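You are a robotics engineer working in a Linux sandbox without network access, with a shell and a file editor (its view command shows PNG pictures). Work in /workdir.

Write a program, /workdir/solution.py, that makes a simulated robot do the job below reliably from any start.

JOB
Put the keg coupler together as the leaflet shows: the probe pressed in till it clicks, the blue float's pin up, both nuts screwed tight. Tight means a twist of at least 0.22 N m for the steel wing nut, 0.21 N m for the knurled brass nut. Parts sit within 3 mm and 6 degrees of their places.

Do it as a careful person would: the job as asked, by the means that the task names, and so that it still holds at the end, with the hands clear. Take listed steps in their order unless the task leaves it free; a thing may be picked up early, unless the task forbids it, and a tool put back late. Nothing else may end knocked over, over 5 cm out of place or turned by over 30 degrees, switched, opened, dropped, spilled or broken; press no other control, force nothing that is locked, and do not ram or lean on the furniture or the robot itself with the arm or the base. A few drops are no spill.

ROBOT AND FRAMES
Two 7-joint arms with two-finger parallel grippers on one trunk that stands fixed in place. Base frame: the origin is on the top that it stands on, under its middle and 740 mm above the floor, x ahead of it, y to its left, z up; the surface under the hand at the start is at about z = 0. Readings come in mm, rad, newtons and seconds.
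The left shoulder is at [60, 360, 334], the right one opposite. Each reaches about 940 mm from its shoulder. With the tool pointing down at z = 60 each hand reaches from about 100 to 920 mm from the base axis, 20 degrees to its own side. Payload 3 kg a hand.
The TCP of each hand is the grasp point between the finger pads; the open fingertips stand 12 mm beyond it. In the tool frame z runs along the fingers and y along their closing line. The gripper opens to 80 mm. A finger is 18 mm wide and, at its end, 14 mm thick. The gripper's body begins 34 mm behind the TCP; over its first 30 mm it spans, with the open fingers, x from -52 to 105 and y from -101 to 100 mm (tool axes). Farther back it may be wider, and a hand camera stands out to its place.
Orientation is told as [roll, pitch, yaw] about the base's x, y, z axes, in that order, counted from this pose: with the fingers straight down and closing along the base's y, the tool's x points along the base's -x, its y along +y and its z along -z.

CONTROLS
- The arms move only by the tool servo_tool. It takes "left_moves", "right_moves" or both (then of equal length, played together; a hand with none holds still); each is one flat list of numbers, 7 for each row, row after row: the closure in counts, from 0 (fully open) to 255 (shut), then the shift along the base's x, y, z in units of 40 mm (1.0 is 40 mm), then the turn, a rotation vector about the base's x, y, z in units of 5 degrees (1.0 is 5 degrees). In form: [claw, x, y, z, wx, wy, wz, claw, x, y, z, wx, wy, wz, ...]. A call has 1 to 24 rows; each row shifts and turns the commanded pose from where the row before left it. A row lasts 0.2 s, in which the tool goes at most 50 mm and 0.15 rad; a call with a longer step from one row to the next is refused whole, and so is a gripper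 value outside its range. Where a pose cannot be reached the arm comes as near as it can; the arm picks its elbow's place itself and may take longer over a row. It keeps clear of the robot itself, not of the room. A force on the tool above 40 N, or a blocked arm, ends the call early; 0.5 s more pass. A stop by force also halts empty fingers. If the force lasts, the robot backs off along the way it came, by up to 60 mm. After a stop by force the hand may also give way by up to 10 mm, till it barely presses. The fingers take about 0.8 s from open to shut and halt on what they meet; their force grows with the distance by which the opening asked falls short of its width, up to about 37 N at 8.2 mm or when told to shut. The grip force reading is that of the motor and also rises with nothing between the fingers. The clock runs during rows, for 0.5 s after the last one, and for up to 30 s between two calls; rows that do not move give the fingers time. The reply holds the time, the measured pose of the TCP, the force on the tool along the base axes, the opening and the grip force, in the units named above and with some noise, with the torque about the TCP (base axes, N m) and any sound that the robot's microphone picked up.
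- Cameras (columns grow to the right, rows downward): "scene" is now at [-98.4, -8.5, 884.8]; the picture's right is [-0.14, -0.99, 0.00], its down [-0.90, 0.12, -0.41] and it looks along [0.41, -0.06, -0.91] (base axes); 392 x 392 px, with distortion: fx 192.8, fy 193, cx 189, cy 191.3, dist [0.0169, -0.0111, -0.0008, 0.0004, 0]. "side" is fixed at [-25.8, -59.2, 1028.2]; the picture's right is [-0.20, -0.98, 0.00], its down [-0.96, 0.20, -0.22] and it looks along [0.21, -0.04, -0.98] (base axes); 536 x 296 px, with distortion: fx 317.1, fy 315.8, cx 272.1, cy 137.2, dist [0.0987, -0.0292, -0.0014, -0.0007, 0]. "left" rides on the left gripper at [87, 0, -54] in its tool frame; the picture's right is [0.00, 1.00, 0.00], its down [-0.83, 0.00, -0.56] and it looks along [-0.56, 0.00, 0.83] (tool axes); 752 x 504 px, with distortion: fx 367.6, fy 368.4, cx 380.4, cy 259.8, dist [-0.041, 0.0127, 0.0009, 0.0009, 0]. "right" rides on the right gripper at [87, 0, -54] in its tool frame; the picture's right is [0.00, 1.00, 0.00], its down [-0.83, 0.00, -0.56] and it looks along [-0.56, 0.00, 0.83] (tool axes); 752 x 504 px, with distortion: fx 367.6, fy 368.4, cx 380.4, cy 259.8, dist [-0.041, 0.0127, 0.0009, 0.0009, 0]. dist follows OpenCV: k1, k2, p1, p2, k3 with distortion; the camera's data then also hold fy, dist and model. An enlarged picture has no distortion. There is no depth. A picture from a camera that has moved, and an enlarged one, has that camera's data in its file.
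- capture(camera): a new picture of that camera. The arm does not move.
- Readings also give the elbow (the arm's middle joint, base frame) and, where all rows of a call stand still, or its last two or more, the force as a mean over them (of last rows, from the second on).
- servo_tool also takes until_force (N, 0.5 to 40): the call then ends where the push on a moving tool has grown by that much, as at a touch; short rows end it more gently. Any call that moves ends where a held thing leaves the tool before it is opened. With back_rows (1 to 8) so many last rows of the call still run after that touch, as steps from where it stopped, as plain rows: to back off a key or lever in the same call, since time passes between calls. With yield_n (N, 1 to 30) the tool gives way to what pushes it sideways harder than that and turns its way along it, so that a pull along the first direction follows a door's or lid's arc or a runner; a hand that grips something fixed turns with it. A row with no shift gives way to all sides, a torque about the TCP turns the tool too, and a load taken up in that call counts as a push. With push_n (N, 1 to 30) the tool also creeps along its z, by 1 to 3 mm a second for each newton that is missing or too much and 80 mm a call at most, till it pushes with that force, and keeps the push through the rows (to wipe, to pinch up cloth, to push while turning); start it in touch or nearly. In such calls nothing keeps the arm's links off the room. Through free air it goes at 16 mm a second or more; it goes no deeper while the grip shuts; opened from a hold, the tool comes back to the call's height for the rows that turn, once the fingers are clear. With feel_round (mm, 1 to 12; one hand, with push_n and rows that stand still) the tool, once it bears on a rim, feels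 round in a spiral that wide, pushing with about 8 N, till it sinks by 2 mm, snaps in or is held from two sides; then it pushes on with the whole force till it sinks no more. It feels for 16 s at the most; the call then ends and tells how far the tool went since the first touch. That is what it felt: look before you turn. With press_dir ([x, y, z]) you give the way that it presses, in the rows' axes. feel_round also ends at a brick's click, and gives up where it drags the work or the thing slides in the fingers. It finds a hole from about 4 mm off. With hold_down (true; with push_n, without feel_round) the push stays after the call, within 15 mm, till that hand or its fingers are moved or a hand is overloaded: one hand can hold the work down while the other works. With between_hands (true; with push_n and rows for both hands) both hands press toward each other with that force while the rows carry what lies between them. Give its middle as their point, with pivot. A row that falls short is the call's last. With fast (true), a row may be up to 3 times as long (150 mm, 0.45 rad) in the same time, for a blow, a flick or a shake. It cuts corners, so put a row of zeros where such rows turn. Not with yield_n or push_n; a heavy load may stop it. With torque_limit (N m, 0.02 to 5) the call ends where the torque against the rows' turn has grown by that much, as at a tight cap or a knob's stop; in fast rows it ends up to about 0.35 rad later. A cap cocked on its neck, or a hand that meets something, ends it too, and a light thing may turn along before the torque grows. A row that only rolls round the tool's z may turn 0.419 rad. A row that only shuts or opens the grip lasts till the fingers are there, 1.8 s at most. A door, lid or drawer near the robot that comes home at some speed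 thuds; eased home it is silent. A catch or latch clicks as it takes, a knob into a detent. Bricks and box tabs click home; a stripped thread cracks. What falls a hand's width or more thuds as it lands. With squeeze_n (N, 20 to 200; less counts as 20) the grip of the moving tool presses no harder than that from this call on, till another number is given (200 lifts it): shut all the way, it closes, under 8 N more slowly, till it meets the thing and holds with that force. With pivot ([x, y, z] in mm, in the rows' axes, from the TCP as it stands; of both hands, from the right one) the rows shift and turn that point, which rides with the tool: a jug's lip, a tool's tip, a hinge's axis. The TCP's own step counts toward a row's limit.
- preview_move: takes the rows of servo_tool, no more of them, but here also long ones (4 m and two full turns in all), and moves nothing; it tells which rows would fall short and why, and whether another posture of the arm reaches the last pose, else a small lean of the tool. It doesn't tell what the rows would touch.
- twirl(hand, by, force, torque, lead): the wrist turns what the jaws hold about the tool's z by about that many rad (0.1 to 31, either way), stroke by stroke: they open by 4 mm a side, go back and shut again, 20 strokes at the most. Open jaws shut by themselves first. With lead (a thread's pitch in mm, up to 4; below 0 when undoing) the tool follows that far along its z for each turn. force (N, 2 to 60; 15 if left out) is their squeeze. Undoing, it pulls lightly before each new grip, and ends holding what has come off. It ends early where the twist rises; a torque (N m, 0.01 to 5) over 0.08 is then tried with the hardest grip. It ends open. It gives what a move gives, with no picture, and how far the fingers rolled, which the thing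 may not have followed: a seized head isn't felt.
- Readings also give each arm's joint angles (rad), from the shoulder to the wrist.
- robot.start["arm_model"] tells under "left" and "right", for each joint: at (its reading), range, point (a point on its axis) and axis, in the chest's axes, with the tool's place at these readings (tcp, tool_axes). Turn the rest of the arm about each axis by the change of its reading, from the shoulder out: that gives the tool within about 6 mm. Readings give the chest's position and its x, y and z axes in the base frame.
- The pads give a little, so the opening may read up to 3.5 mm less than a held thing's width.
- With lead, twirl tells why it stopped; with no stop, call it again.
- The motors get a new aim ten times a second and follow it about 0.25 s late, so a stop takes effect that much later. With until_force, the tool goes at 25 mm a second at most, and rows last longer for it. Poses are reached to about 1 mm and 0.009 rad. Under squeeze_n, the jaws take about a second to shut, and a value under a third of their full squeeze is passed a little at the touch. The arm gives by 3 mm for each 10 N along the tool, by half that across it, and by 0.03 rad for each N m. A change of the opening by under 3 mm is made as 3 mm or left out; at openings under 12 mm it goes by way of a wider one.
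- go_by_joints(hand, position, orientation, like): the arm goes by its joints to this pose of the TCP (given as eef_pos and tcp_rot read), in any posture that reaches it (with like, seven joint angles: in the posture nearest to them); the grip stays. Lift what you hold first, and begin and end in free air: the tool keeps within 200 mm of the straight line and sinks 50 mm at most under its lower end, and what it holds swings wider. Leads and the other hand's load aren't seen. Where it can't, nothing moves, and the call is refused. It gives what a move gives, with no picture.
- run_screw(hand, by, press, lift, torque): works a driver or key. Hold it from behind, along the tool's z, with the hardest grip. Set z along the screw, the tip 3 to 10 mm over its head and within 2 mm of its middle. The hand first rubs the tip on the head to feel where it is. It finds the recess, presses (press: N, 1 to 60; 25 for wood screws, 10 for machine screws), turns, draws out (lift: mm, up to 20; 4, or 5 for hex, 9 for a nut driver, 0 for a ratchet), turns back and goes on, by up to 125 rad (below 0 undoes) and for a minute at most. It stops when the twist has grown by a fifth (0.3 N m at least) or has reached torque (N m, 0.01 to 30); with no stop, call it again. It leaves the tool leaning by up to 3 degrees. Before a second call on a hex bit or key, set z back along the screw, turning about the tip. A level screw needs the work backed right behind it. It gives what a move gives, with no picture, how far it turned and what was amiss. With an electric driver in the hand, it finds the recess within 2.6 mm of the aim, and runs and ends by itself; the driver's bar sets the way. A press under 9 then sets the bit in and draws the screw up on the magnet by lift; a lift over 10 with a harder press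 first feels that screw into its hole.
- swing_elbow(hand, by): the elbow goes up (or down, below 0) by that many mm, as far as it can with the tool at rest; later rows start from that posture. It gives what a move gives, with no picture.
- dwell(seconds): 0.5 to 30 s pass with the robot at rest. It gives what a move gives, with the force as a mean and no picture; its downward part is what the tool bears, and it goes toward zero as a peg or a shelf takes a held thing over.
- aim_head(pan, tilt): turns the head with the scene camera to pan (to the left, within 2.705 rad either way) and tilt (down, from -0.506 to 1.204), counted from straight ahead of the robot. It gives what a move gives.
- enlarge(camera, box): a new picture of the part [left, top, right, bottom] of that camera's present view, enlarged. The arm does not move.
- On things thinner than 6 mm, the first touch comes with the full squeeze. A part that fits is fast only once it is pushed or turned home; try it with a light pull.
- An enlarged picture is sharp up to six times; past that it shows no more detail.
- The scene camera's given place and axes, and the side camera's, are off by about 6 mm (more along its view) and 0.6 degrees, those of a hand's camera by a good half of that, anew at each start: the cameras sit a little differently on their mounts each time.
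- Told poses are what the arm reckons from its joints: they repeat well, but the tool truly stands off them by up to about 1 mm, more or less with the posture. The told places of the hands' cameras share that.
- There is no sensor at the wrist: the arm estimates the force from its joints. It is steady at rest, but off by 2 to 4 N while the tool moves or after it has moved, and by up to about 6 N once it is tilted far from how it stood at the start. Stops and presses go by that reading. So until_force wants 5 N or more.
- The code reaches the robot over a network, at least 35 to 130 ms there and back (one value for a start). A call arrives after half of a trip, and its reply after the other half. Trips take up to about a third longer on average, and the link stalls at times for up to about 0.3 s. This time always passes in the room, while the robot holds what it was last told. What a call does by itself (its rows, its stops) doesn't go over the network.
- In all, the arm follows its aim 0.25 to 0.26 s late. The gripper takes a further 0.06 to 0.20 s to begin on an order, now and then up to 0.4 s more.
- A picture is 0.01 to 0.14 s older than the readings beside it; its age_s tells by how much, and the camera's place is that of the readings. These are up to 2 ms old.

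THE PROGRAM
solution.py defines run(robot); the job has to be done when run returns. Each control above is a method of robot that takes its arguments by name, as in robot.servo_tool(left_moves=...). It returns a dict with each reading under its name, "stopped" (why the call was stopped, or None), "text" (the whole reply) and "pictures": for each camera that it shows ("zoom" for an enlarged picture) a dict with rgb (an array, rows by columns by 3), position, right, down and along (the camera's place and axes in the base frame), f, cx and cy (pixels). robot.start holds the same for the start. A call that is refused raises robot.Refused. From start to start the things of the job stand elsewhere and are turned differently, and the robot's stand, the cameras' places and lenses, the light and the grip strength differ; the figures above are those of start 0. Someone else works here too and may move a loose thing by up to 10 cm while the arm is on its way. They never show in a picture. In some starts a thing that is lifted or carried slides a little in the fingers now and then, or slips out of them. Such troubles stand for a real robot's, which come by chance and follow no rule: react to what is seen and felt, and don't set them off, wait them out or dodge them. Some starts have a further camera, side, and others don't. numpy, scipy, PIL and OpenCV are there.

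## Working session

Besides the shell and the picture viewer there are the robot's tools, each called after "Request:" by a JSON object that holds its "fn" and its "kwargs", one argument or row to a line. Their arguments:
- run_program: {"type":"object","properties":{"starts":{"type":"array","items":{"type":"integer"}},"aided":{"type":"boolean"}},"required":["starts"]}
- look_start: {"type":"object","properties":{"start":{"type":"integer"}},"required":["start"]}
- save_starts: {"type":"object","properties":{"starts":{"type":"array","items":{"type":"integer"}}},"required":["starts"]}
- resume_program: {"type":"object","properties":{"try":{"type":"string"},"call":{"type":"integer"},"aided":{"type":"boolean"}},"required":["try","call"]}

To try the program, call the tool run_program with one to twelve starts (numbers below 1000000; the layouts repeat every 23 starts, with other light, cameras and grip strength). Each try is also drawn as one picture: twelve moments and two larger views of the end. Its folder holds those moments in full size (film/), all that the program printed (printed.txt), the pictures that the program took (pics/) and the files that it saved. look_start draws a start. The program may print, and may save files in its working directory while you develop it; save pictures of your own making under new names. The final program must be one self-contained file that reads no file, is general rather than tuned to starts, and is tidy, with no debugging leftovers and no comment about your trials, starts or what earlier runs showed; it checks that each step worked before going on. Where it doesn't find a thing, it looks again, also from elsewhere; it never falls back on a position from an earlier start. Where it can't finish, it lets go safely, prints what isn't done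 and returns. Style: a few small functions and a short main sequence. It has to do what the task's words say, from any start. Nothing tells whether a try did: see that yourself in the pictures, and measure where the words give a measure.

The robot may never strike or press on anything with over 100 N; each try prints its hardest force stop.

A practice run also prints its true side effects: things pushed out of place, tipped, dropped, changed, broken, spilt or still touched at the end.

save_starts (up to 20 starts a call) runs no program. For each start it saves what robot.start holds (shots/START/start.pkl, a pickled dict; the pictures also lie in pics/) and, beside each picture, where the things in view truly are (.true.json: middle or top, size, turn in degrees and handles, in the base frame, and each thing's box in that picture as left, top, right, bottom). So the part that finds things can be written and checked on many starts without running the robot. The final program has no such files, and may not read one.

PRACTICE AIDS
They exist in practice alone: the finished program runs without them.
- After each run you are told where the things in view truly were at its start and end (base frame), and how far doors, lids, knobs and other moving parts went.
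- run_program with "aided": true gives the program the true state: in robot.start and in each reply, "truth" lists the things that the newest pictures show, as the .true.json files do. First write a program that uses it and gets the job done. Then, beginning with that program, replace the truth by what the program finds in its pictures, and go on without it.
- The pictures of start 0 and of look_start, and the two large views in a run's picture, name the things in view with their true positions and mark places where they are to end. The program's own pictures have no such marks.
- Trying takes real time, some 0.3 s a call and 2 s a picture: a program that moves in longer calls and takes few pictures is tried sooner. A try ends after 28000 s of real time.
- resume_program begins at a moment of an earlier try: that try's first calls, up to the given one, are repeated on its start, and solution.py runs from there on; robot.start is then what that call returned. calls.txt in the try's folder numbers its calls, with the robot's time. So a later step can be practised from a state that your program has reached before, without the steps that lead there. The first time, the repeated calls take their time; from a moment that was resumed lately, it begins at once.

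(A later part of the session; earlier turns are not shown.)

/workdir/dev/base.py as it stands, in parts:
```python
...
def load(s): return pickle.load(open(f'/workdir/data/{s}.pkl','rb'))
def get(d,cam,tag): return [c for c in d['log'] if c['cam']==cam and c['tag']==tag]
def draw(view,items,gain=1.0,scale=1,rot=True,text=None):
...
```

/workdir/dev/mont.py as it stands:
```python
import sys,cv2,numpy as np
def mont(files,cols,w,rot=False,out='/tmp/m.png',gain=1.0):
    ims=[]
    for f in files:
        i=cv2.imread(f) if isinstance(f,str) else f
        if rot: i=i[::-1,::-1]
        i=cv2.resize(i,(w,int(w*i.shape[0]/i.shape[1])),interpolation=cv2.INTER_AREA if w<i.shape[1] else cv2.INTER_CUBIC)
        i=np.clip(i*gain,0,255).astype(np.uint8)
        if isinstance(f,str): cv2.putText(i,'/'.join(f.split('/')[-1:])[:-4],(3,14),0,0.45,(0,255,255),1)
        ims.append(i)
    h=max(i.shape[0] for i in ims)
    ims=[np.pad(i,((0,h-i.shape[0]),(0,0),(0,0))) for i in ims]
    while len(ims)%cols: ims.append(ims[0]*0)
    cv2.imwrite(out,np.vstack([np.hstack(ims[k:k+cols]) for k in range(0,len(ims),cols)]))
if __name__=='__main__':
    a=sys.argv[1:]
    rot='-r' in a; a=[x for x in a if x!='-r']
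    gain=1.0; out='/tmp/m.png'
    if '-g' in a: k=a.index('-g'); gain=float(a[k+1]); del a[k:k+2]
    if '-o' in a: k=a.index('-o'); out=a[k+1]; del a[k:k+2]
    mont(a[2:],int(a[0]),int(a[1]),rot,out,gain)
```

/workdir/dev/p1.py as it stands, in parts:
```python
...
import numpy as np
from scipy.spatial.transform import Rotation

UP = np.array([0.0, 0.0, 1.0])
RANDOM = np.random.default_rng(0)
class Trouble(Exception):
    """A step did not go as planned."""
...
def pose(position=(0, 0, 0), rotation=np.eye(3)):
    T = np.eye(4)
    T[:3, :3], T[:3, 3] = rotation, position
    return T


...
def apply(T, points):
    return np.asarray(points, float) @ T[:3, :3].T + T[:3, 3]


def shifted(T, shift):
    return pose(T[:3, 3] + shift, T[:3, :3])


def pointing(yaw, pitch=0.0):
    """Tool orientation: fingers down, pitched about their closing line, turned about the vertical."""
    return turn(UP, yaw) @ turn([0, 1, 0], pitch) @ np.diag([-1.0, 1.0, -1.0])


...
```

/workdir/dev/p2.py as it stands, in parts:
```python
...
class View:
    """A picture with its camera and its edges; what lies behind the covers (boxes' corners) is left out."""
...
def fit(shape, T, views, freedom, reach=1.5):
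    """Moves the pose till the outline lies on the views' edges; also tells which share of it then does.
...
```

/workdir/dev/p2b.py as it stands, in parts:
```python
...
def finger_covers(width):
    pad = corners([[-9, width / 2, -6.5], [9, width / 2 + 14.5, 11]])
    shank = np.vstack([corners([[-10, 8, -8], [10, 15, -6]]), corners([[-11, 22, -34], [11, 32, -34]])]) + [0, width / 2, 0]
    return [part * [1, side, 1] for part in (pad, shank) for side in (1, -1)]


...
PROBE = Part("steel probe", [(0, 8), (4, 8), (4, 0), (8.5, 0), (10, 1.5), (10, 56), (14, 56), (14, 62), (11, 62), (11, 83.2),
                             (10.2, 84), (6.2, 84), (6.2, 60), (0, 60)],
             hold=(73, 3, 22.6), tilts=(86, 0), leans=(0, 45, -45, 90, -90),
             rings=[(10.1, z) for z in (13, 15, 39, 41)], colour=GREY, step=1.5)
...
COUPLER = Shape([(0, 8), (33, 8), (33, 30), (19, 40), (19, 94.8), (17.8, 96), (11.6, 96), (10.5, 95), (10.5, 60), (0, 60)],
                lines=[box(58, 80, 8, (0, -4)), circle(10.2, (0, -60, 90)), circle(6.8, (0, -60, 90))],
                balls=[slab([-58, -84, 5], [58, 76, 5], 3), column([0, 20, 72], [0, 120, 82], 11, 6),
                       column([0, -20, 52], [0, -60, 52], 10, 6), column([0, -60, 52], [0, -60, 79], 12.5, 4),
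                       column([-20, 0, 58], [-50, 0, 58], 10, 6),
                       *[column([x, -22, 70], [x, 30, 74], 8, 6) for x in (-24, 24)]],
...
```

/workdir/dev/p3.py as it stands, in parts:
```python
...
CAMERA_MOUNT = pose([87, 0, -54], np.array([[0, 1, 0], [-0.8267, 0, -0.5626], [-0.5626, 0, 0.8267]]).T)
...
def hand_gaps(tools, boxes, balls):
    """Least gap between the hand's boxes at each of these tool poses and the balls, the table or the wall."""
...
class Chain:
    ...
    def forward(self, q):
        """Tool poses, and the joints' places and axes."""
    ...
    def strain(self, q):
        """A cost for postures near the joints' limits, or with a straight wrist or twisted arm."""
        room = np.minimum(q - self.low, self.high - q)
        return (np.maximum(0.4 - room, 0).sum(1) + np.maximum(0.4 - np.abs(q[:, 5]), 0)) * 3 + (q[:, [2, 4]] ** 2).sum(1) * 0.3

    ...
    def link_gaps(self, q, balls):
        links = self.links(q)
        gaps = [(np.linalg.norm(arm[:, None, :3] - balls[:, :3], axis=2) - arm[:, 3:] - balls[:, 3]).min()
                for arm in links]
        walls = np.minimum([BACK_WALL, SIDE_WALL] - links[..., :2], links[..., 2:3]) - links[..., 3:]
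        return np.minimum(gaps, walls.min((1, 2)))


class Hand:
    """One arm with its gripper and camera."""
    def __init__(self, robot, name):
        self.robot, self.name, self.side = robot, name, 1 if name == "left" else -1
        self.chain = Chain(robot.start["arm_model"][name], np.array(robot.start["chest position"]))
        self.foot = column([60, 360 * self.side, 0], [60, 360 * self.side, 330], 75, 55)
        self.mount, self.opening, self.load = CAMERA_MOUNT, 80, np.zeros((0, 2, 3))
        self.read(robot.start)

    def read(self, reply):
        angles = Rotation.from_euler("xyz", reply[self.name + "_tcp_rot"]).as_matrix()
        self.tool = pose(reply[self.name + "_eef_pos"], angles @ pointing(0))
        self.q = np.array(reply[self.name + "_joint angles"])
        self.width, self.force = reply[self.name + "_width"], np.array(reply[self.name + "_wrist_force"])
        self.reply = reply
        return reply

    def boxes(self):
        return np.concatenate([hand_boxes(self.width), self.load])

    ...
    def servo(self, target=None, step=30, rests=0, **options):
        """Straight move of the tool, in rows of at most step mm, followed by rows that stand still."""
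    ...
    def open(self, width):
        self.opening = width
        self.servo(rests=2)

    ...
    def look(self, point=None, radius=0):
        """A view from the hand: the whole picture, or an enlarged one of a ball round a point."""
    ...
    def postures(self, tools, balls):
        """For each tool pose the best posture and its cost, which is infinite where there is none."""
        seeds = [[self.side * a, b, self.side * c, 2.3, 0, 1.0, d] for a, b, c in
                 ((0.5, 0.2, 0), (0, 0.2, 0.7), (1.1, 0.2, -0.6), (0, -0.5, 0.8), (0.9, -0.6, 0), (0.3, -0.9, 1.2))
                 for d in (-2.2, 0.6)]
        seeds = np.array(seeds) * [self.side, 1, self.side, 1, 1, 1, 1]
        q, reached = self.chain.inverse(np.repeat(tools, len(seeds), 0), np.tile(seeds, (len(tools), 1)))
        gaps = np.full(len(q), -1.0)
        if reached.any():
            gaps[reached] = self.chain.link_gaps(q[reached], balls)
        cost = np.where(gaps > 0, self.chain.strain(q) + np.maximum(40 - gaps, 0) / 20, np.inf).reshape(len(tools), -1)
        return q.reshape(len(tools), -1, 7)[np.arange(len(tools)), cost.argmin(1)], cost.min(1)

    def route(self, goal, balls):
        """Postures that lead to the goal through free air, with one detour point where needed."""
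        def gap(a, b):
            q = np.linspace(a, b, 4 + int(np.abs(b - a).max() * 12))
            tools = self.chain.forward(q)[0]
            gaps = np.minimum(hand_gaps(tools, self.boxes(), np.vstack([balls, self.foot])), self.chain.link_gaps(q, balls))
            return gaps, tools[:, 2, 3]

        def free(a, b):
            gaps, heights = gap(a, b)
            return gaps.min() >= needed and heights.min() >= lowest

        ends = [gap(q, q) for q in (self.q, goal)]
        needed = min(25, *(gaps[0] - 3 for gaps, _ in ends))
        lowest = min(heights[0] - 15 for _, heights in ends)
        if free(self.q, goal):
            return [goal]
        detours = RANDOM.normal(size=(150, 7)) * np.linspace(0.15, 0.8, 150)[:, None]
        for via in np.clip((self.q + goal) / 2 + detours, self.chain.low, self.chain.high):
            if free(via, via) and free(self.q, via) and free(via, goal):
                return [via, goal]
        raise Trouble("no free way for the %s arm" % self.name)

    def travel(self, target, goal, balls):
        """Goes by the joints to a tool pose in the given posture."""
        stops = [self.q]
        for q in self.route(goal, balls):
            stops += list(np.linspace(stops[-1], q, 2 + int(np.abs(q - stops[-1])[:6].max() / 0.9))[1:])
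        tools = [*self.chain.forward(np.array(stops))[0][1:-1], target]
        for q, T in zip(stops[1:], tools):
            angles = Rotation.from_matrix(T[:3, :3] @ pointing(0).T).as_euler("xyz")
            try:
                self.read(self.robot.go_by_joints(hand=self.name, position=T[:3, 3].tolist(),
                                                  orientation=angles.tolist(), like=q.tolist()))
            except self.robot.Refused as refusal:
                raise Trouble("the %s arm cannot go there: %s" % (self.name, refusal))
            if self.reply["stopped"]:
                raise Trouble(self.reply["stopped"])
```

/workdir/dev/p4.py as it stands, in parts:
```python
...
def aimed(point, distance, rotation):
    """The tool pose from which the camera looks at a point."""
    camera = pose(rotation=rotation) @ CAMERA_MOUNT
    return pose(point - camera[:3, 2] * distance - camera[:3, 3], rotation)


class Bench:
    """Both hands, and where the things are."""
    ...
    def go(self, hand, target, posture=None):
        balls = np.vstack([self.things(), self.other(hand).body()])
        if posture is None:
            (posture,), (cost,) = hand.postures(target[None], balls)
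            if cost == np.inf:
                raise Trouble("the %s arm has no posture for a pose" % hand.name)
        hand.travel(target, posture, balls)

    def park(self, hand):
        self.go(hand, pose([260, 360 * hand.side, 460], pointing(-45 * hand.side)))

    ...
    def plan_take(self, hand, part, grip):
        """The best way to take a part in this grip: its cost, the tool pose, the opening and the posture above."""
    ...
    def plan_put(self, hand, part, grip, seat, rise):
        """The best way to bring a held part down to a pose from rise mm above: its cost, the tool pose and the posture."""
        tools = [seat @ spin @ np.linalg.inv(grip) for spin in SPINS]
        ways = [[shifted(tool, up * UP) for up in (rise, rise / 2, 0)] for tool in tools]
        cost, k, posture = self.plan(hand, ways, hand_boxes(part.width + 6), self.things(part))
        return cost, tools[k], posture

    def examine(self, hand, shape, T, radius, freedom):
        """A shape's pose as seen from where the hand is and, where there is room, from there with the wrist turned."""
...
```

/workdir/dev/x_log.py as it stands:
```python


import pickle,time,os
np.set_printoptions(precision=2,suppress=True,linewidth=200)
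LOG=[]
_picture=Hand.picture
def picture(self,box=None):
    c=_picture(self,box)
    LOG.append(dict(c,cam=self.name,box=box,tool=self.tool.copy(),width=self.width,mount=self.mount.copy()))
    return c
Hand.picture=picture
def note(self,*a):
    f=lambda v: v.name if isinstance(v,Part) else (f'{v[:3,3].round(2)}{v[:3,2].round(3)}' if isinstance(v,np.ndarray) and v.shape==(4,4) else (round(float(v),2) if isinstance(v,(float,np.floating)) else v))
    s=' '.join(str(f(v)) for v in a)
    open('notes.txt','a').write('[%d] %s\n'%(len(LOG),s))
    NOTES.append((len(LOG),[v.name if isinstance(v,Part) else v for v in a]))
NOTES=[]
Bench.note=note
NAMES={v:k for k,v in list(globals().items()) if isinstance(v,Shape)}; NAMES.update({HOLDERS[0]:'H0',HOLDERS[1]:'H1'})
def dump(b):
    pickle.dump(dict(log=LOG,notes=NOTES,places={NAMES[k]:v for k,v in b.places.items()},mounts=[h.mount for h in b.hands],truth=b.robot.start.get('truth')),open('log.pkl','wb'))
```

View /tmp/m.png

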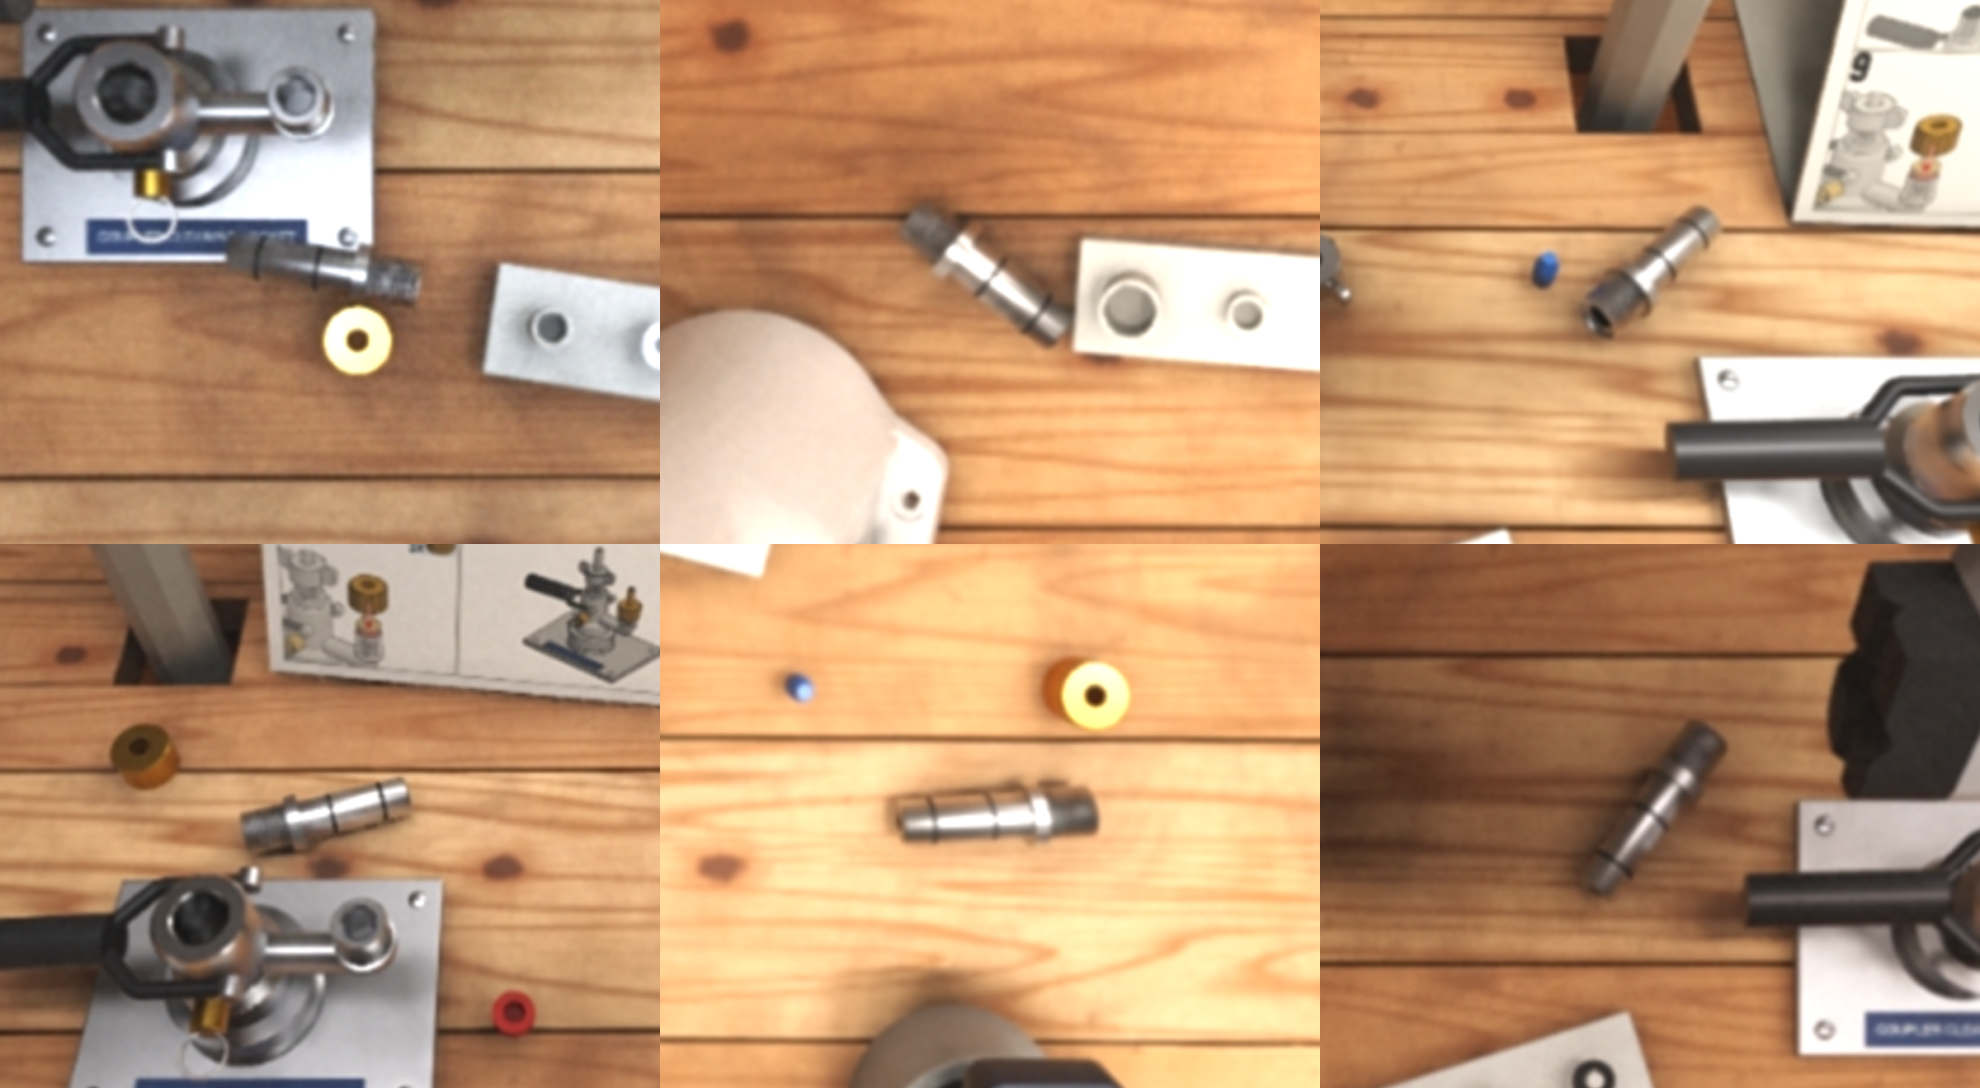

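```bash
cd /workdir/dev; cat >> x_log.py <<'E'
SH={v:k for k,v in NAMES.items()}
def restore(b,run):
    d=pickle.load(open(f'/workdir/runs/{run}/log.pkl','rb'))
    b.places={SH[k]:v for k,v in d['places'].items()}
    for h,m in zip(b.hands,d['mounts']): h.mount=m; h.opening=h.width
def rd(b,h,tag):
    r=h.reply; n=h.name
    b.note(tag,h.tool,'w',h.width,'F',r[n+'_wrist_force'],'M',np.round(r[n+'_moment'],3).tolist(),'g',r[n+'_grip_force'],r['stopped'],[l for l in r['text'].split('\n') if 'ound' in l or 'icro' in l or 'lick' in l or 'mean' in l])
def tr(h,name):
    return [(t['centre'],t['tilt'],t['yaw']) for t in h.reply.get('truth') or [] if name in t['name']]
E
cat > x1.py <<'E'
def run(robot):
    print(robot.start.keys())
    b=Bench(robot); restore(b,'011_start5'); L,R=b.hands
    try:
        b.park(L)
        g=PROBE.grips[4]
        c,tool,w,q=b.plan_take(R,PROBE,g); b.note('plan',c,tool,w,q)
        b.go(R,shifted(tool,55*UP),q); R.open(w); rd(b,R,'hover')
        T=b.places[PROBE]
        vs=b.examine(R,PROBE,T,50,None)
        for v in ([vs[0]],vs[1:],vs):
            T2,sh=fit(PROBE,T,v,np.diag([3,3,3,.05,.05,.1]),3); b.note('fit',T2,sh)
        tool=T2@np.linalg.inv(T)@tool; b.places[PROBE]=T2
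        R.servo(shifted(tool,20*UP)); R.servo(tool,step=5,until_force=10); rd(b,R,'down')
        R.open(0); rd(b,R,'closed'); print(R.reply['text'])
        G=np.linalg.inv(R.tool)@T2; b.note('grip',G)
        R.servo(shifted(R.tool,80*UP),rests=2); rd(b,R,'lifted')
        v=R.look(apply(R.tool@G,50*UP),50); T3,sh=fit(PROBE,R.tool@G,[v],np.diag([3,3,3,.05,.05,.1]),2); G=np.linalg.inv(R.tool)@T3; b.note('grip',G,sh)
        del b.places[PROBE]
        R.load=np.array([[apply(G,PROBE.balls[:,:3]).min(0),apply(G,PROBE.balls[:,:3]).max(0)]])
        seat=b.places[COUPLER]@pose(55*UP)
        c,tool,q=b.plan_put(R,PROBE,G,seat,70); b.note('plan',c,tool,q)
        b.go(R,shifted(tool,70*UP),q); R.servo(rests=2); rd(b,R,'above')
        R.look()
        v=R.look(apply(R.tool@G,50*UP),50); T3,sh=fit(PROBE,R.tool@G,[v],np.diag([3,3,3,.05,.05,.1]),2); G2=np.linalg.inv(R.tool)@T3; b.note('grip',G2,sh)
        b.go(L,aimed(apply(b.places[COUPLER],110*UP),250,pointing(-60,-10))) if 0 else None
        R.servo(shifted(tool,45*UP),rests=2); rd(b,R,'entry')
        for up in (35,25,15,5,-5,-13):
            R.servo(shifted(tool,up*UP),step=5,rests=2,until_force=10); rd(b,R,'in %d'%up)
            if R.reply['stopped']: break
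        R.look()
        R.open(36); rd(b,R,'open')
        R.servo(R.tool@pose(-50*UP),rests=1); R.look(); R.look(apply(b.places[COUPLER],120*UP),40)
        print(tr(R,'probe'))
    finally: dump(b)
E
./mk x_log.py x1.py
```

```text
(no output)
```

Request:
{"fn": "resume_program", "kwargs": {
  "try": "011_start5",
  "call": 32,
  "aided": true
}}

```text
start 5: the program crashed; ended at 53 s after 4 calls; force stops 0; side effects: none; picture: runs/012_start5/film.png
truly, at the start (base frame, mm): blue check float middle [313.0, 250.0, 13.0], turned -28.0 degrees; black seal middle [216.0, 144.0, 28.0], turned 81.0 degrees; steel hose tail middle [314.0, -280.0, 43.0], turned 99.0 degrees; red gas valve middle [178.0, -29.0, 10.0], turned 103.0 degrees; brass hose tail middle [322.0, -329.0, 39.0], turned 99.0 degrees; steel probe middle [200.0, 46.0, 13.0], turned -145.0 degrees; steel wing nut middle [476.0, 119.0, 10.0], turned 5.0 degrees; knurled brass nut middle [450.0, -256.0, 10.0], turned 63.0 degrees; leaflet middle [612.0, -263.0, 133.0], turned -92.0 degrees; beer parts holder middle [224.0, 193.0, 16.0], turned -99.0 degrees; gas parts holder middle [314.0, -280.0, 17.0], turned -81.0 degrees; black linen tray middle [440.0, -660.0, 18.0], turned -90.0 degrees
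truly, at the end (base frame, mm): blue check float middle [313.0, 250.0, 13.0], turned -28.0 degrees; black seal middle [216.0, 144.0, 28.0], turned 81.0 degrees; steel hose tail middle [314.0, -280.0, 43.0], turned 99.0 degrees; red gas valve middle [178.0, -29.0, 10.0], turned 103.0 degrees; brass hose tail middle [322.0, -329.0, 39.0], turned 99.0 degrees; steel probe middle [200.0, 46.0, 13.0], turned -145.0 degrees; steel wing nut middle [476.0, 119.0, 10.0], turned 5.0 degrees; knurled brass nut middle [450.0, -256.0, 10.0], turned 63.0 degrees; beer parts holder middle [224.0, 193.0, 16.0], turned -99.0 degrees; gas parts holder middle [314.0, -280.0, 17.0], turned -81.0 degrees
dict_keys(['stopped', 'text', 'time_s', 'left_eef_pos', 'left_tcp_rot', 'left_wrist_force', 'left_moment', 'left_width', 'left_grip_force', 'left_joint angles', 'left_elbow', 'right_eef_pos', 'right_tcp_rot', 'right_wrist_force', 'right_moment', 'right_width', 'right_grip_force', 'right_joint angles', 'right_elbow', 'chest position', 'chest axes', 'head pan, tilt', '5.79 times; it has an f, cx and cy of its own', 'truth', 'pictures', 'arm_model'])
Traceback (most recent call last):
  File "solution.py", line 808, in run
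    vs=b.examine(R,PROBE,T,50,None)
  File "solution.py", line 759, in examine
    views, balls = [hand.look(point, radius)], np.vstack([self.things(), hand.foot])
                    ~~~~~~~~~^^^^^^^^^^^^^^^
  File "solution.py", line 539, in look
    camera, box, lens = self.tool @ self.mount, None, self.robot.start["pictures"][self.name]
                                                      ~~~~~~~~~~~~~~~~~~~~~~~~~~~~^^^^^^^^^^^
KeyError: 'right'
```

```bash
cd /workdir/dev; python3 - <<'E'
p=open('p3.py').read()
p=p.replace('''camera, box, lens = self.tool @ self.mount, None, self.robot.start["pictures"][self.name]''','''camera, box, lens = self.tool @ self.mount, None, self.lens''')
p=p.replace('''        self.mount, self.opening, self.load = CAMERA_MOUNT, 80, np.zeros((0, 2, 3))
''','''        self.lens, self.mount = robot.start["pictures"].get(name), CAMERA_MOUNT
        self.opening, self.load = 80, np.zeros((0, 2, 3))
''')
open('p3.py','w').write(p)
p=open('x_log.py').read()
p=p.replace("h.mount=m; h.opening=h.width","h.mount=m; h.opening=h.width; h.lens=d['lens'][h.name] if 'lens' in d else [c for c in d['log'] if c['cam']==h.name and c['box'] is None][0]")
p=p.replace("pickle.dump(dict(log=LOG,","pickle.dump(dict(log=LOG,lens={h.name:dict(h.lens,rgb=0) for h in b.hands},")
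open('x_log.py','w').write(p)
E
sed -i '/print(robot.start.keys/d' x1.py; ./mk x_log.py x1.py; wc -l p?.py p2b.py
```

```text
   73 p1.py
  230 p2.py
  214 p3.py
  158 p4.py
   93 p2b.py
  768 total
```

Request:
{"fn": "resume_program", "kwargs": {
  "try": "011_start5",
  "call": 32,
  "aided": true
}}

```text
start 5: the program crashed; ended at 65 s after 13 calls; force stops 0; side effects: kc probe is still touched; picture: runs/013_start5/film.png
truly, at the start (base frame, mm): blue check float middle [313.0, 250.0, 13.0], turned -28.0 degrees; black seal middle [216.0, 144.0, 28.0], turned 81.0 degrees; steel hose tail middle [314.0, -280.0, 43.0], turned 99.0 degrees; red gas valve middle [178.0, -29.0, 10.0], turned 103.0 degrees; brass hose tail middle [322.0, -329.0, 39.0], turned 99.0 degrees; steel probe middle [200.0, 46.0, 13.0], turned -145.0 degrees; steel wing nut middle [476.0, 119.0, 10.0], turned 5.0 degrees; knurled brass nut middle [450.0, -256.0, 10.0], turned 63.0 degrees; leaflet middle [612.0, -263.0, 133.0], turned -92.0 degrees; beer parts holder middle [224.0, 193.0, 16.0], turned -99.0 degrees; gas parts holder middle [314.0, -280.0, 17.0], turned -81.0 degrees; black linen tray middle [440.0, -660.0, 18.0], turned -90.0 degrees
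truly, at the end (base frame, mm): blue check float middle [313.0, 250.0, 13.0], turned -28.0 degrees; black seal middle [216.0, 144.0, 28.0], turned 81.0 degrees; steel hose tail middle [314.0, -280.0, 43.0], turned 99.0 degrees; red gas valve middle [178.0, -29.0, 10.0], turned 103.0 degrees; brass hose tail middle [322.0, -329.0, 39.0], turned 99.0 degrees; steel probe middle [200.0, 46.0, 92.0], turned -145.0 degrees; steel wing nut middle [476.0, 119.0, 10.0], turned 5.0 degrees; knurled brass nut middle [450.0, -256.0, 10.0], turned 63.0 degrees; beer parts holder middle [224.0, 193.0, 16.0], turned -99.0 degrees; gas parts holder middle [314.0, -280.0, 17.0], turned -81.0 degrees
time_s: 63.2
left_eef_pos: [260.1, 359.9, 459.9]
left_tcp_rot: [-0.005, 0.002, -0.785]
left_wrist_force: [1.0, -0.4, 1.0]
left_mean force: [0.98, -0.45, 0.98]
left_moment: [0.16, 0.09, -0.06]
left_width: 80.0
left_grip_force: 0.1
left_joint angles: [-0.005, -1.161, 0.0, 2.601, 0.003, 1.707, -0.789]
left_elbow: [-196.9, 359.0, 535.0]
right_eef_pos: [223.1, 26.1, 19.3]
right_tcp_rot: [-0.002, -0.08, -0.716]
right_wrist_force: [-2.6, 1.3, 0.4]
right_mean force: [-2.45, 0.86, 0.41]
right_moment: [-0.11, -0.32, 0.02]
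right_width: 21.4
right_grip_force: 30.4
right_joint angles: [1.571, 0.415, -0.304, 2.592, 0.257, 0.194, 1.752]
right_elbow: [84.9, -161.1, 592.0]
right joints allow a turn about the tool's z of: [0.873, -6.283]
chest position: [0.0, 0.0, 334.0]
chest axes: [[1.0, 0.0, 0.0], [0.0, 1.0, 0.0], [0.0, 0.0, 1.0]]
head pan, tilt: [0.021, 1.148]
Traceback (most recent call last):
  File "solution.py", line 821, in run
    b.go(R,shifted(tool,70*UP),q); R.servo(rests=2); rd(b,R,'above')
    ~~~~^^^^^^^^^^^^^^^^^^^^^^^^^
  File "solution.py", line 658, in go
    hand.travel(target, posture, balls)
    ~~~~~~~~~~~^^^^^^^^^^^^^^^^^^^^^^^^
  File "solution.py", line 599, in travel
    for q in self.route(goal, balls):
             ~~~~~~~~~~^^^^^^^^^^^^^
  File "solution.py", line 594, in route
    raise Trouble("no free way for the %s arm" % self.name)
<run_path>.Trouble: no free way for the right arm
```

```bash
cd /workdir; cat runs/013_start5/notes.txt; cat runs/013_start5/calls.txt | tail -14; cat > dev/show.py <<'E'
# show.py run idx...  : montage of logged pictures with noted poses
exec(open('/workdir/dev/base.py').read())
import glob
run=glob.glob('/workdir/runs/%s*'%sys.argv[1])[0]; d=pickle.load(open(run+'/log.pkl','rb'))
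def V(c): return View(c,c['tool']@c['mount'],[apply(c['tool'],k) for k in finger_covers(c['width'])])
idx=[int(a) for a in sys.argv[2:]] or range(len(d['log']))
ims=[]
for i in idx:
    c=d['log'][i]; items=[(globals()[n],T) for n,T in c.get('fits',[])[-3:]]
    ims.append(draw(V(c),items,1.2,text=str(i)))
mont(ims,min(len(ims),3 if len(ims)<=9 else 4),660 if len(ims)<=9 else 495)
E
python3 dev/show.py 013; python3 - <<'E'
import pickle,numpy as np
st=pickle.load(open('/workdir/shots/5/start.pkl','rb')); print(np.round(st['arm_model']['right']['range'],2))
E
```

```text
[0] plan 6.29 [222.7   25.96  18.94][ 0.05 -0.04 -1.  ] 36.6 [ 1.57  0.22 -0.35  2.64  0.05  0.31  1.89]
[0] hover [222.9  25.7  74. ][ 0.05 -0.04 -1.  ] w 36.8 F [-1.6, -1.1, -0.3] M [0.09, -0.2, 0.11] g 0.1 None ['left_mean force: [0.95, -0.5, 1.05]', 'right_mean force: [-1.51, -0.94, -0.39]']
[2] fit [168.09  72.9    9.99][ 0.76 -0.65  0.08] 0.68
[2] fit [167.64  72.67  10.97][ 0.76 -0.65  0.07] 0.68
[2] fit [168.1   72.97  10.16][ 0.75 -0.65  0.07] 0.64
[2] down [223.1  26.1  19.5][ 0.06 -0.04 -1.  ] w 36.8 F [-2.0, -0.6, 0.8] M [0.11, -0.28, 0.02] g 0.1 None []
[2] closed [223.1  26.1  19.3][ 0.06 -0.05 -1.  ] w 21.4 F [-2.6, 1.3, 0.4] M [-0.11, -0.32, 0.02] g 30.4 None ['left_mean force: [0.98, -0.45, 0.98]', 'right_mean force: [-2.45, 0.86, 0.41]']
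[2] grip [72.76 -0.74  3.34][-1.    0.    0.01]
[2] lifted [222.8  25.8  99.2][ 0.06 -0.05 -1.  ] w 21.1 F [-1.9, -0.5, -1.3] M [0.03, -0.19, 0.02] g 30.2 None ['left_mean force: [0.98, -0.44, 0.96]', 'right_mean force: [-1.82, -0.58, -0.58]']
[3] grip [72.87 -0.38  3.58][-1.    0.    0.01] 0.65
[3] plan 2.81 [333.13 -52.59 127.24][-0.86  0.5   0.01] [ 2.26 -1.3  -1.9   2.28  0.14  1.29 -2.02]
32 44.4 s enlarge
33 46.9 s go_by_joints
34 49.1 s go_by_joints
35 51.4 s go_by_joints
36 53.0 s servo_tool
37 53.2 s enlarge
38 56.0 s servo_tool
39 56.2 s enlarge
40 59.3 s servo_tool
41 60.5 s servo_tool
42 61.9 s servo_tool
43 63.2 s servo_tool
44 64.8 s servo_tool
45 65.0 s enlarge
[[-2.86  2.86]
 [-1.73  1.73]
 [-2.86  2.86]
 [ 0.1   3.04]
 [-2.86  2.86]
 [-0.58  3.12]
 [-3.65  2.08]]
```

View /tmp/m.png

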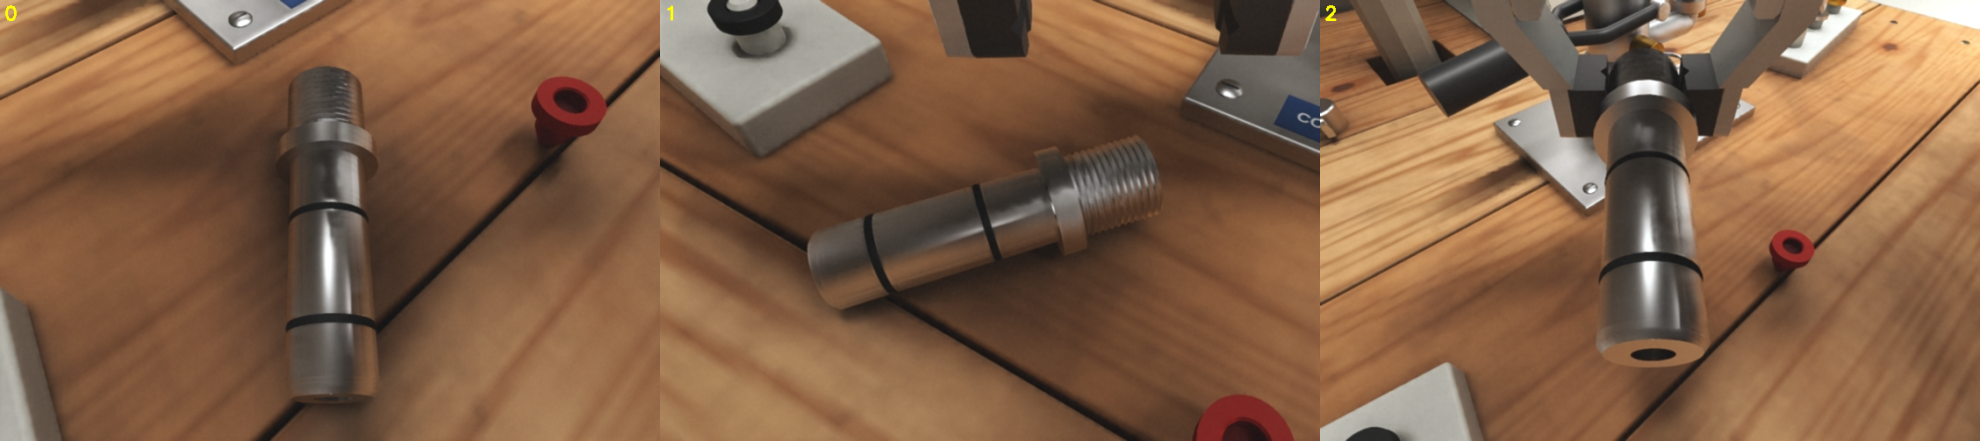

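```bash
cd /workdir/dev; python3 - <<'E'
p=open('p3.py').read()
a=p.index('    def route'); b=p.index('    def travel')
p=p[:a]+'''    def route(self, goal, balls):
        """Postures that lead to the goal through free air; ways are grown from both ends till two meet."""
        def gaps(q):
            tools = self.chain.forward(q)[0]
            return np.minimum(hand_gaps(tools, self.boxes(), around), self.chain.link_gaps(q, balls)), tools[:, 2, 3]

        def free(a, b):
            for count in (4, 2 + int(np.abs(b - a).max() * 20)):
                q = np.linspace(a, b, count)
                room, heights = gaps(q)
                needed = (end_gaps - 1 + 40 * np.abs(q[:, None] - ends).max(2)).min(1, initial=30)
                if (room < needed).any() or heights.min() < end_heights.min() - 10:
                    return False
            return True

        around, ends = np.vstack([balls, self.foot]), np.array([self.q, goal])
        (end_gaps, end_heights), trees = gaps(ends), ([[self.q]], [[goal]])
        if free(*ends):
            return [goal]
        for spread in np.linspace(0.15, 0.9, 600):
            via = self.q + (goal - self.q) * RANDOM.random() + spread * RANDOM.normal(size=7)
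            via, met = np.clip(via, self.chain.low, self.chain.high), []
            for tree in trees:
                way = min(tree, key=lambda way: np.linalg.norm(way[-1] - via) + len(way) / 2)
                if free(way[-1], via):
                    tree.append(way + [via])
                    met.append(way)
            if len(met) == 2:
                return [*met[0][1:], via, *met[1][::-1]]
        raise Trouble("no free way for the %s arm" % self.name)

'''+p[b:]
p=p.replace('''        gaps = [(np.linalg.norm(arm[:, None, :3] - balls[:, :3], axis=2) - arm[:, 3:] - balls[:, 3]).min()
                for arm in links]
''','''        gaps = [(cdist(arm[:, :3], balls[:, :3]) - arm[:, 3:] - balls[:, 3]).min() for arm in links]
''')
p=p.replace('''        cost = np.where(gaps > 0, self.chain.strain(q) + np.maximum(40 - gaps, 0) / 20, np.inf).reshape(len(tools), -1)
''','''        cost = self.chain.strain(q) + np.maximum(40 - gaps, 0) / 15 + np.linalg.norm(q - self.q, axis=1) / 4
        cost = np.where(gaps > 5, cost, np.inf).reshape(len(tools), -1)
''')
open('p3.py','w').write(p)
p=open('p1.py').read()
p=p.replace("from scipy.spatial.transform","from scipy.spatial.distance import cdist\nfrom scipy.spatial.transform")
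open('p1.py','w').write(p)
p=open('x_log.py').read()
p+='''
_fit=fit
def fit(shape,T,views,freedom,reach=1.5):
    T,share=_fit(shape,T,views,freedom,reach)
    for v in views:
        if hasattr(v,'entry') and shape in NAMES: v.entry.setdefault('fits',[]).append((NAMES[shape],T))
    return T,share
_look=Hand.look
def look(self,*a,**k):
    v=_look(self,*a,**k); v.entry=LOG[-1]; return v
Hand.look=look
_route=Hand.route
def route(self,goal,balls):
    t=time.time(); r=_route(self,goal,balls)
    if len(r)>1: note(None,'route',self.name,len(r),time.time()-t)
    return r
Hand.route=route
'''
open('x_log.py','w').write(p)
E
./mk x_log.py x1.py
```

```text
(no output)
```

Request:
{"fn": "resume_program", "kwargs": {
  "try": "011_start5",
  "call": 32,
  "aided": true
}}

```text
start 5: the program crashed; ended at 66 s after 14 calls; force stops 0; side effects: kc probe is still touched; picture: runs/014_start5/film.png
truly, at the start (base frame, mm): blue check float middle [313.0, 250.0, 13.0], turned -28.0 degrees; black seal middle [216.0, 144.0, 28.0], turned 81.0 degrees; steel hose tail middle [314.0, -280.0, 43.0], turned 99.0 degrees; red gas valve middle [178.0, -29.0, 10.0], turned 103.0 degrees; brass hose tail middle [322.0, -329.0, 39.0], turned 99.0 degrees; steel probe middle [200.0, 46.0, 13.0], turned -145.0 degrees; steel wing nut middle [476.0, 119.0, 10.0], turned 5.0 degrees; knurled brass nut middle [450.0, -256.0, 10.0], turned 63.0 degrees; leaflet middle [612.0, -263.0, 133.0], turned -92.0 degrees; beer parts holder middle [224.0, 193.0, 16.0], turned -99.0 degrees; gas parts holder middle [314.0, -280.0, 17.0], turned -81.0 degrees; black linen tray middle [440.0, -660.0, 18.0], turned -90.0 degrees
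truly, at the end (base frame, mm): blue check float middle [313.0, 250.0, 13.0], turned -28.0 degrees; black seal middle [216.0, 144.0, 28.0], turned 81.0 degrees; steel hose tail middle [314.0, -280.0, 43.0], turned 99.0 degrees; red gas valve middle [178.0, -29.0, 10.0], turned 103.0 degrees; brass hose tail middle [322.0, -329.0, 39.0], turned 99.0 degrees; steel probe middle [200.0, 45.0, 93.0], turned -145.0 degrees; steel wing nut middle [476.0, 119.0, 10.0], turned 5.0 degrees; knurled brass nut middle [450.0, -256.0, 10.0], turned 63.0 degrees; beer parts holder middle [224.0, 193.0, 16.0], turned -99.0 degrees; gas parts holder middle [314.0, -280.0, 17.0], turned -81.0 degrees
time_s: 64.5
left_eef_pos: [260.0, 360.0, 460.0]
left_tcp_rot: [-0.005, 0.0, -0.785]
left_wrist_force: [0.9, -0.2, 1.1]
left_mean force: [0.86, -0.17, 1.13]
left_moment: [0.16, 0.11, -0.03]
left_width: 80.0
left_grip_force: 0.1
left_joint angles: [-0.007, -1.162, 0.002, 2.602, 0.005, 1.707, -0.791]
left_elbow: [-197.2, 358.0, 535.1]
right_eef_pos: [222.3, 25.5, 18.9]
right_tcp_rot: [-0.004, -0.066, -0.714]
right_wrist_force: [-1.3, 0.8, 1.2]
right_mean force: [-1.11, 0.67, 1.01]
right_moment: [-0.08, -0.18, 0.09]
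right_width: 21.1
right_grip_force: 30.2
right_joint angles: [1.491, 0.405, -0.243, 2.599, 0.201, 0.182, 1.78]
right_elbow: [95.9, -164.1, 593.0]
right joints allow a turn about the tool's z of: [0.873, -6.283]
chest position: [0.0, 0.0, 334.0]
chest axes: [[1.0, 0.0, 0.0], [0.0, 1.0, 0.0], [0.0, 0.0, 1.0]]
head pan, tilt: [0.021, 1.148]
Traceback (most recent call last):
  File "solution.py", line 847, in run
    b.go(R,shifted(tool,70*UP),q); R.servo(rests=2); rd(b,R,'above')
    ~~~~^^^^^^^^^^^^^^^^^^^^^^^^^
  File "solution.py", line 667, in go
    hand.travel(target, posture, balls)
    ~~~~~~~~~~~^^^^^^^^^^^^^^^^^^^^^^^^
  File "solution.py", line 608, in travel
    for q in self.route(goal, balls):
             ~~~~~~~~~~^^^^^^^^^^^^^
  File "solution.py", line 822, in route
    t=time.time(); r=_route(self,goal,balls)
                     ~~~~~~^^^^^^^^^^^^^^^^^
  File "solution.py", line 603, in route
    raise Trouble("no free way for the %s arm" % self.name)
<run_path>.Trouble: no free way for the right arm
```

```bash
cd /workdir; cat runs/014_start5/notes.txt | cut -c1-250; tail -3 runs/014_start5/calls.txt; python3 dev/show.py 014
```

```text
[0] plan 6.86 [222.7   25.96  18.94][ 0.05 -0.04 -1.  ] 36.6 [ 1.57  0.22 -0.35  2.64  0.05  0.31  1.89]
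[0] route right 3 0.2
[0] hover [222.7  25.8  73.9][ 0.05 -0.04 -1.  ] w 36.8 F [-1.3, -1.0, 1.1] M [-0.03, -0.05, 0.06] g 0.0 None ['left_mean force: [0.82, -0.21, 1.2]', 'right_mean force: [-1.26, -1.02, 1.06]']
[2] fit [167.72  72.83   9.7 ][ 0.76 -0.65  0.08] 0.69
[2] fit [167.44  72.65  10.81][ 0.76 -0.65  0.07] 0.67
[2] fit [167.73  72.93  10.14][ 0.75 -0.65  0.07] 0.66
[2] down [222.4  25.4  18.7][ 0.05 -0.05 -1.  ] w 36.8 F [-1.1, 0.6, 0.9] M [-0.07, -0.18, 0.08] g 0.1 None []
[2] closed [222.3  25.5  18.9][ 0.05 -0.05 -1.  ] w 21.1 F [-1.3, 0.8, 1.2] M [-0.08, -0.18, 0.09] g 30.2 None ['left_mean force: [0.86, -0.17, 1.13]', 'right_mean force: [-1.11, 0.67, 1.01]']
[2] grip [72.72  0.12  3.97][-1. -0. -0.]
[2] lifted [223.2  25.4  99. ][ 0.05 -0.05 -1.  ] w 21.1 F [-1.6, -1.1, -0.4] M [0.08, -0.2, -0.07] g 29.5 None ['left_mean force: [0.83, -0.15, 1.16]', 'right_mean force: [-1.87, -0.87, 0.19]']
[3] grip [72.45 -0.48  4.15][-1.    0.01 -0.01] 0.64
[3] plan 3.58 [332.76 -52.33 126.87][-0.86  0.5  -0.01] [ 2.27 -1.28 -1.9   2.29  0.15  1.28 -2.02]
44 64.5 s servo_tool
45 66.2 s servo_tool
46 66.3 s enlarge
```

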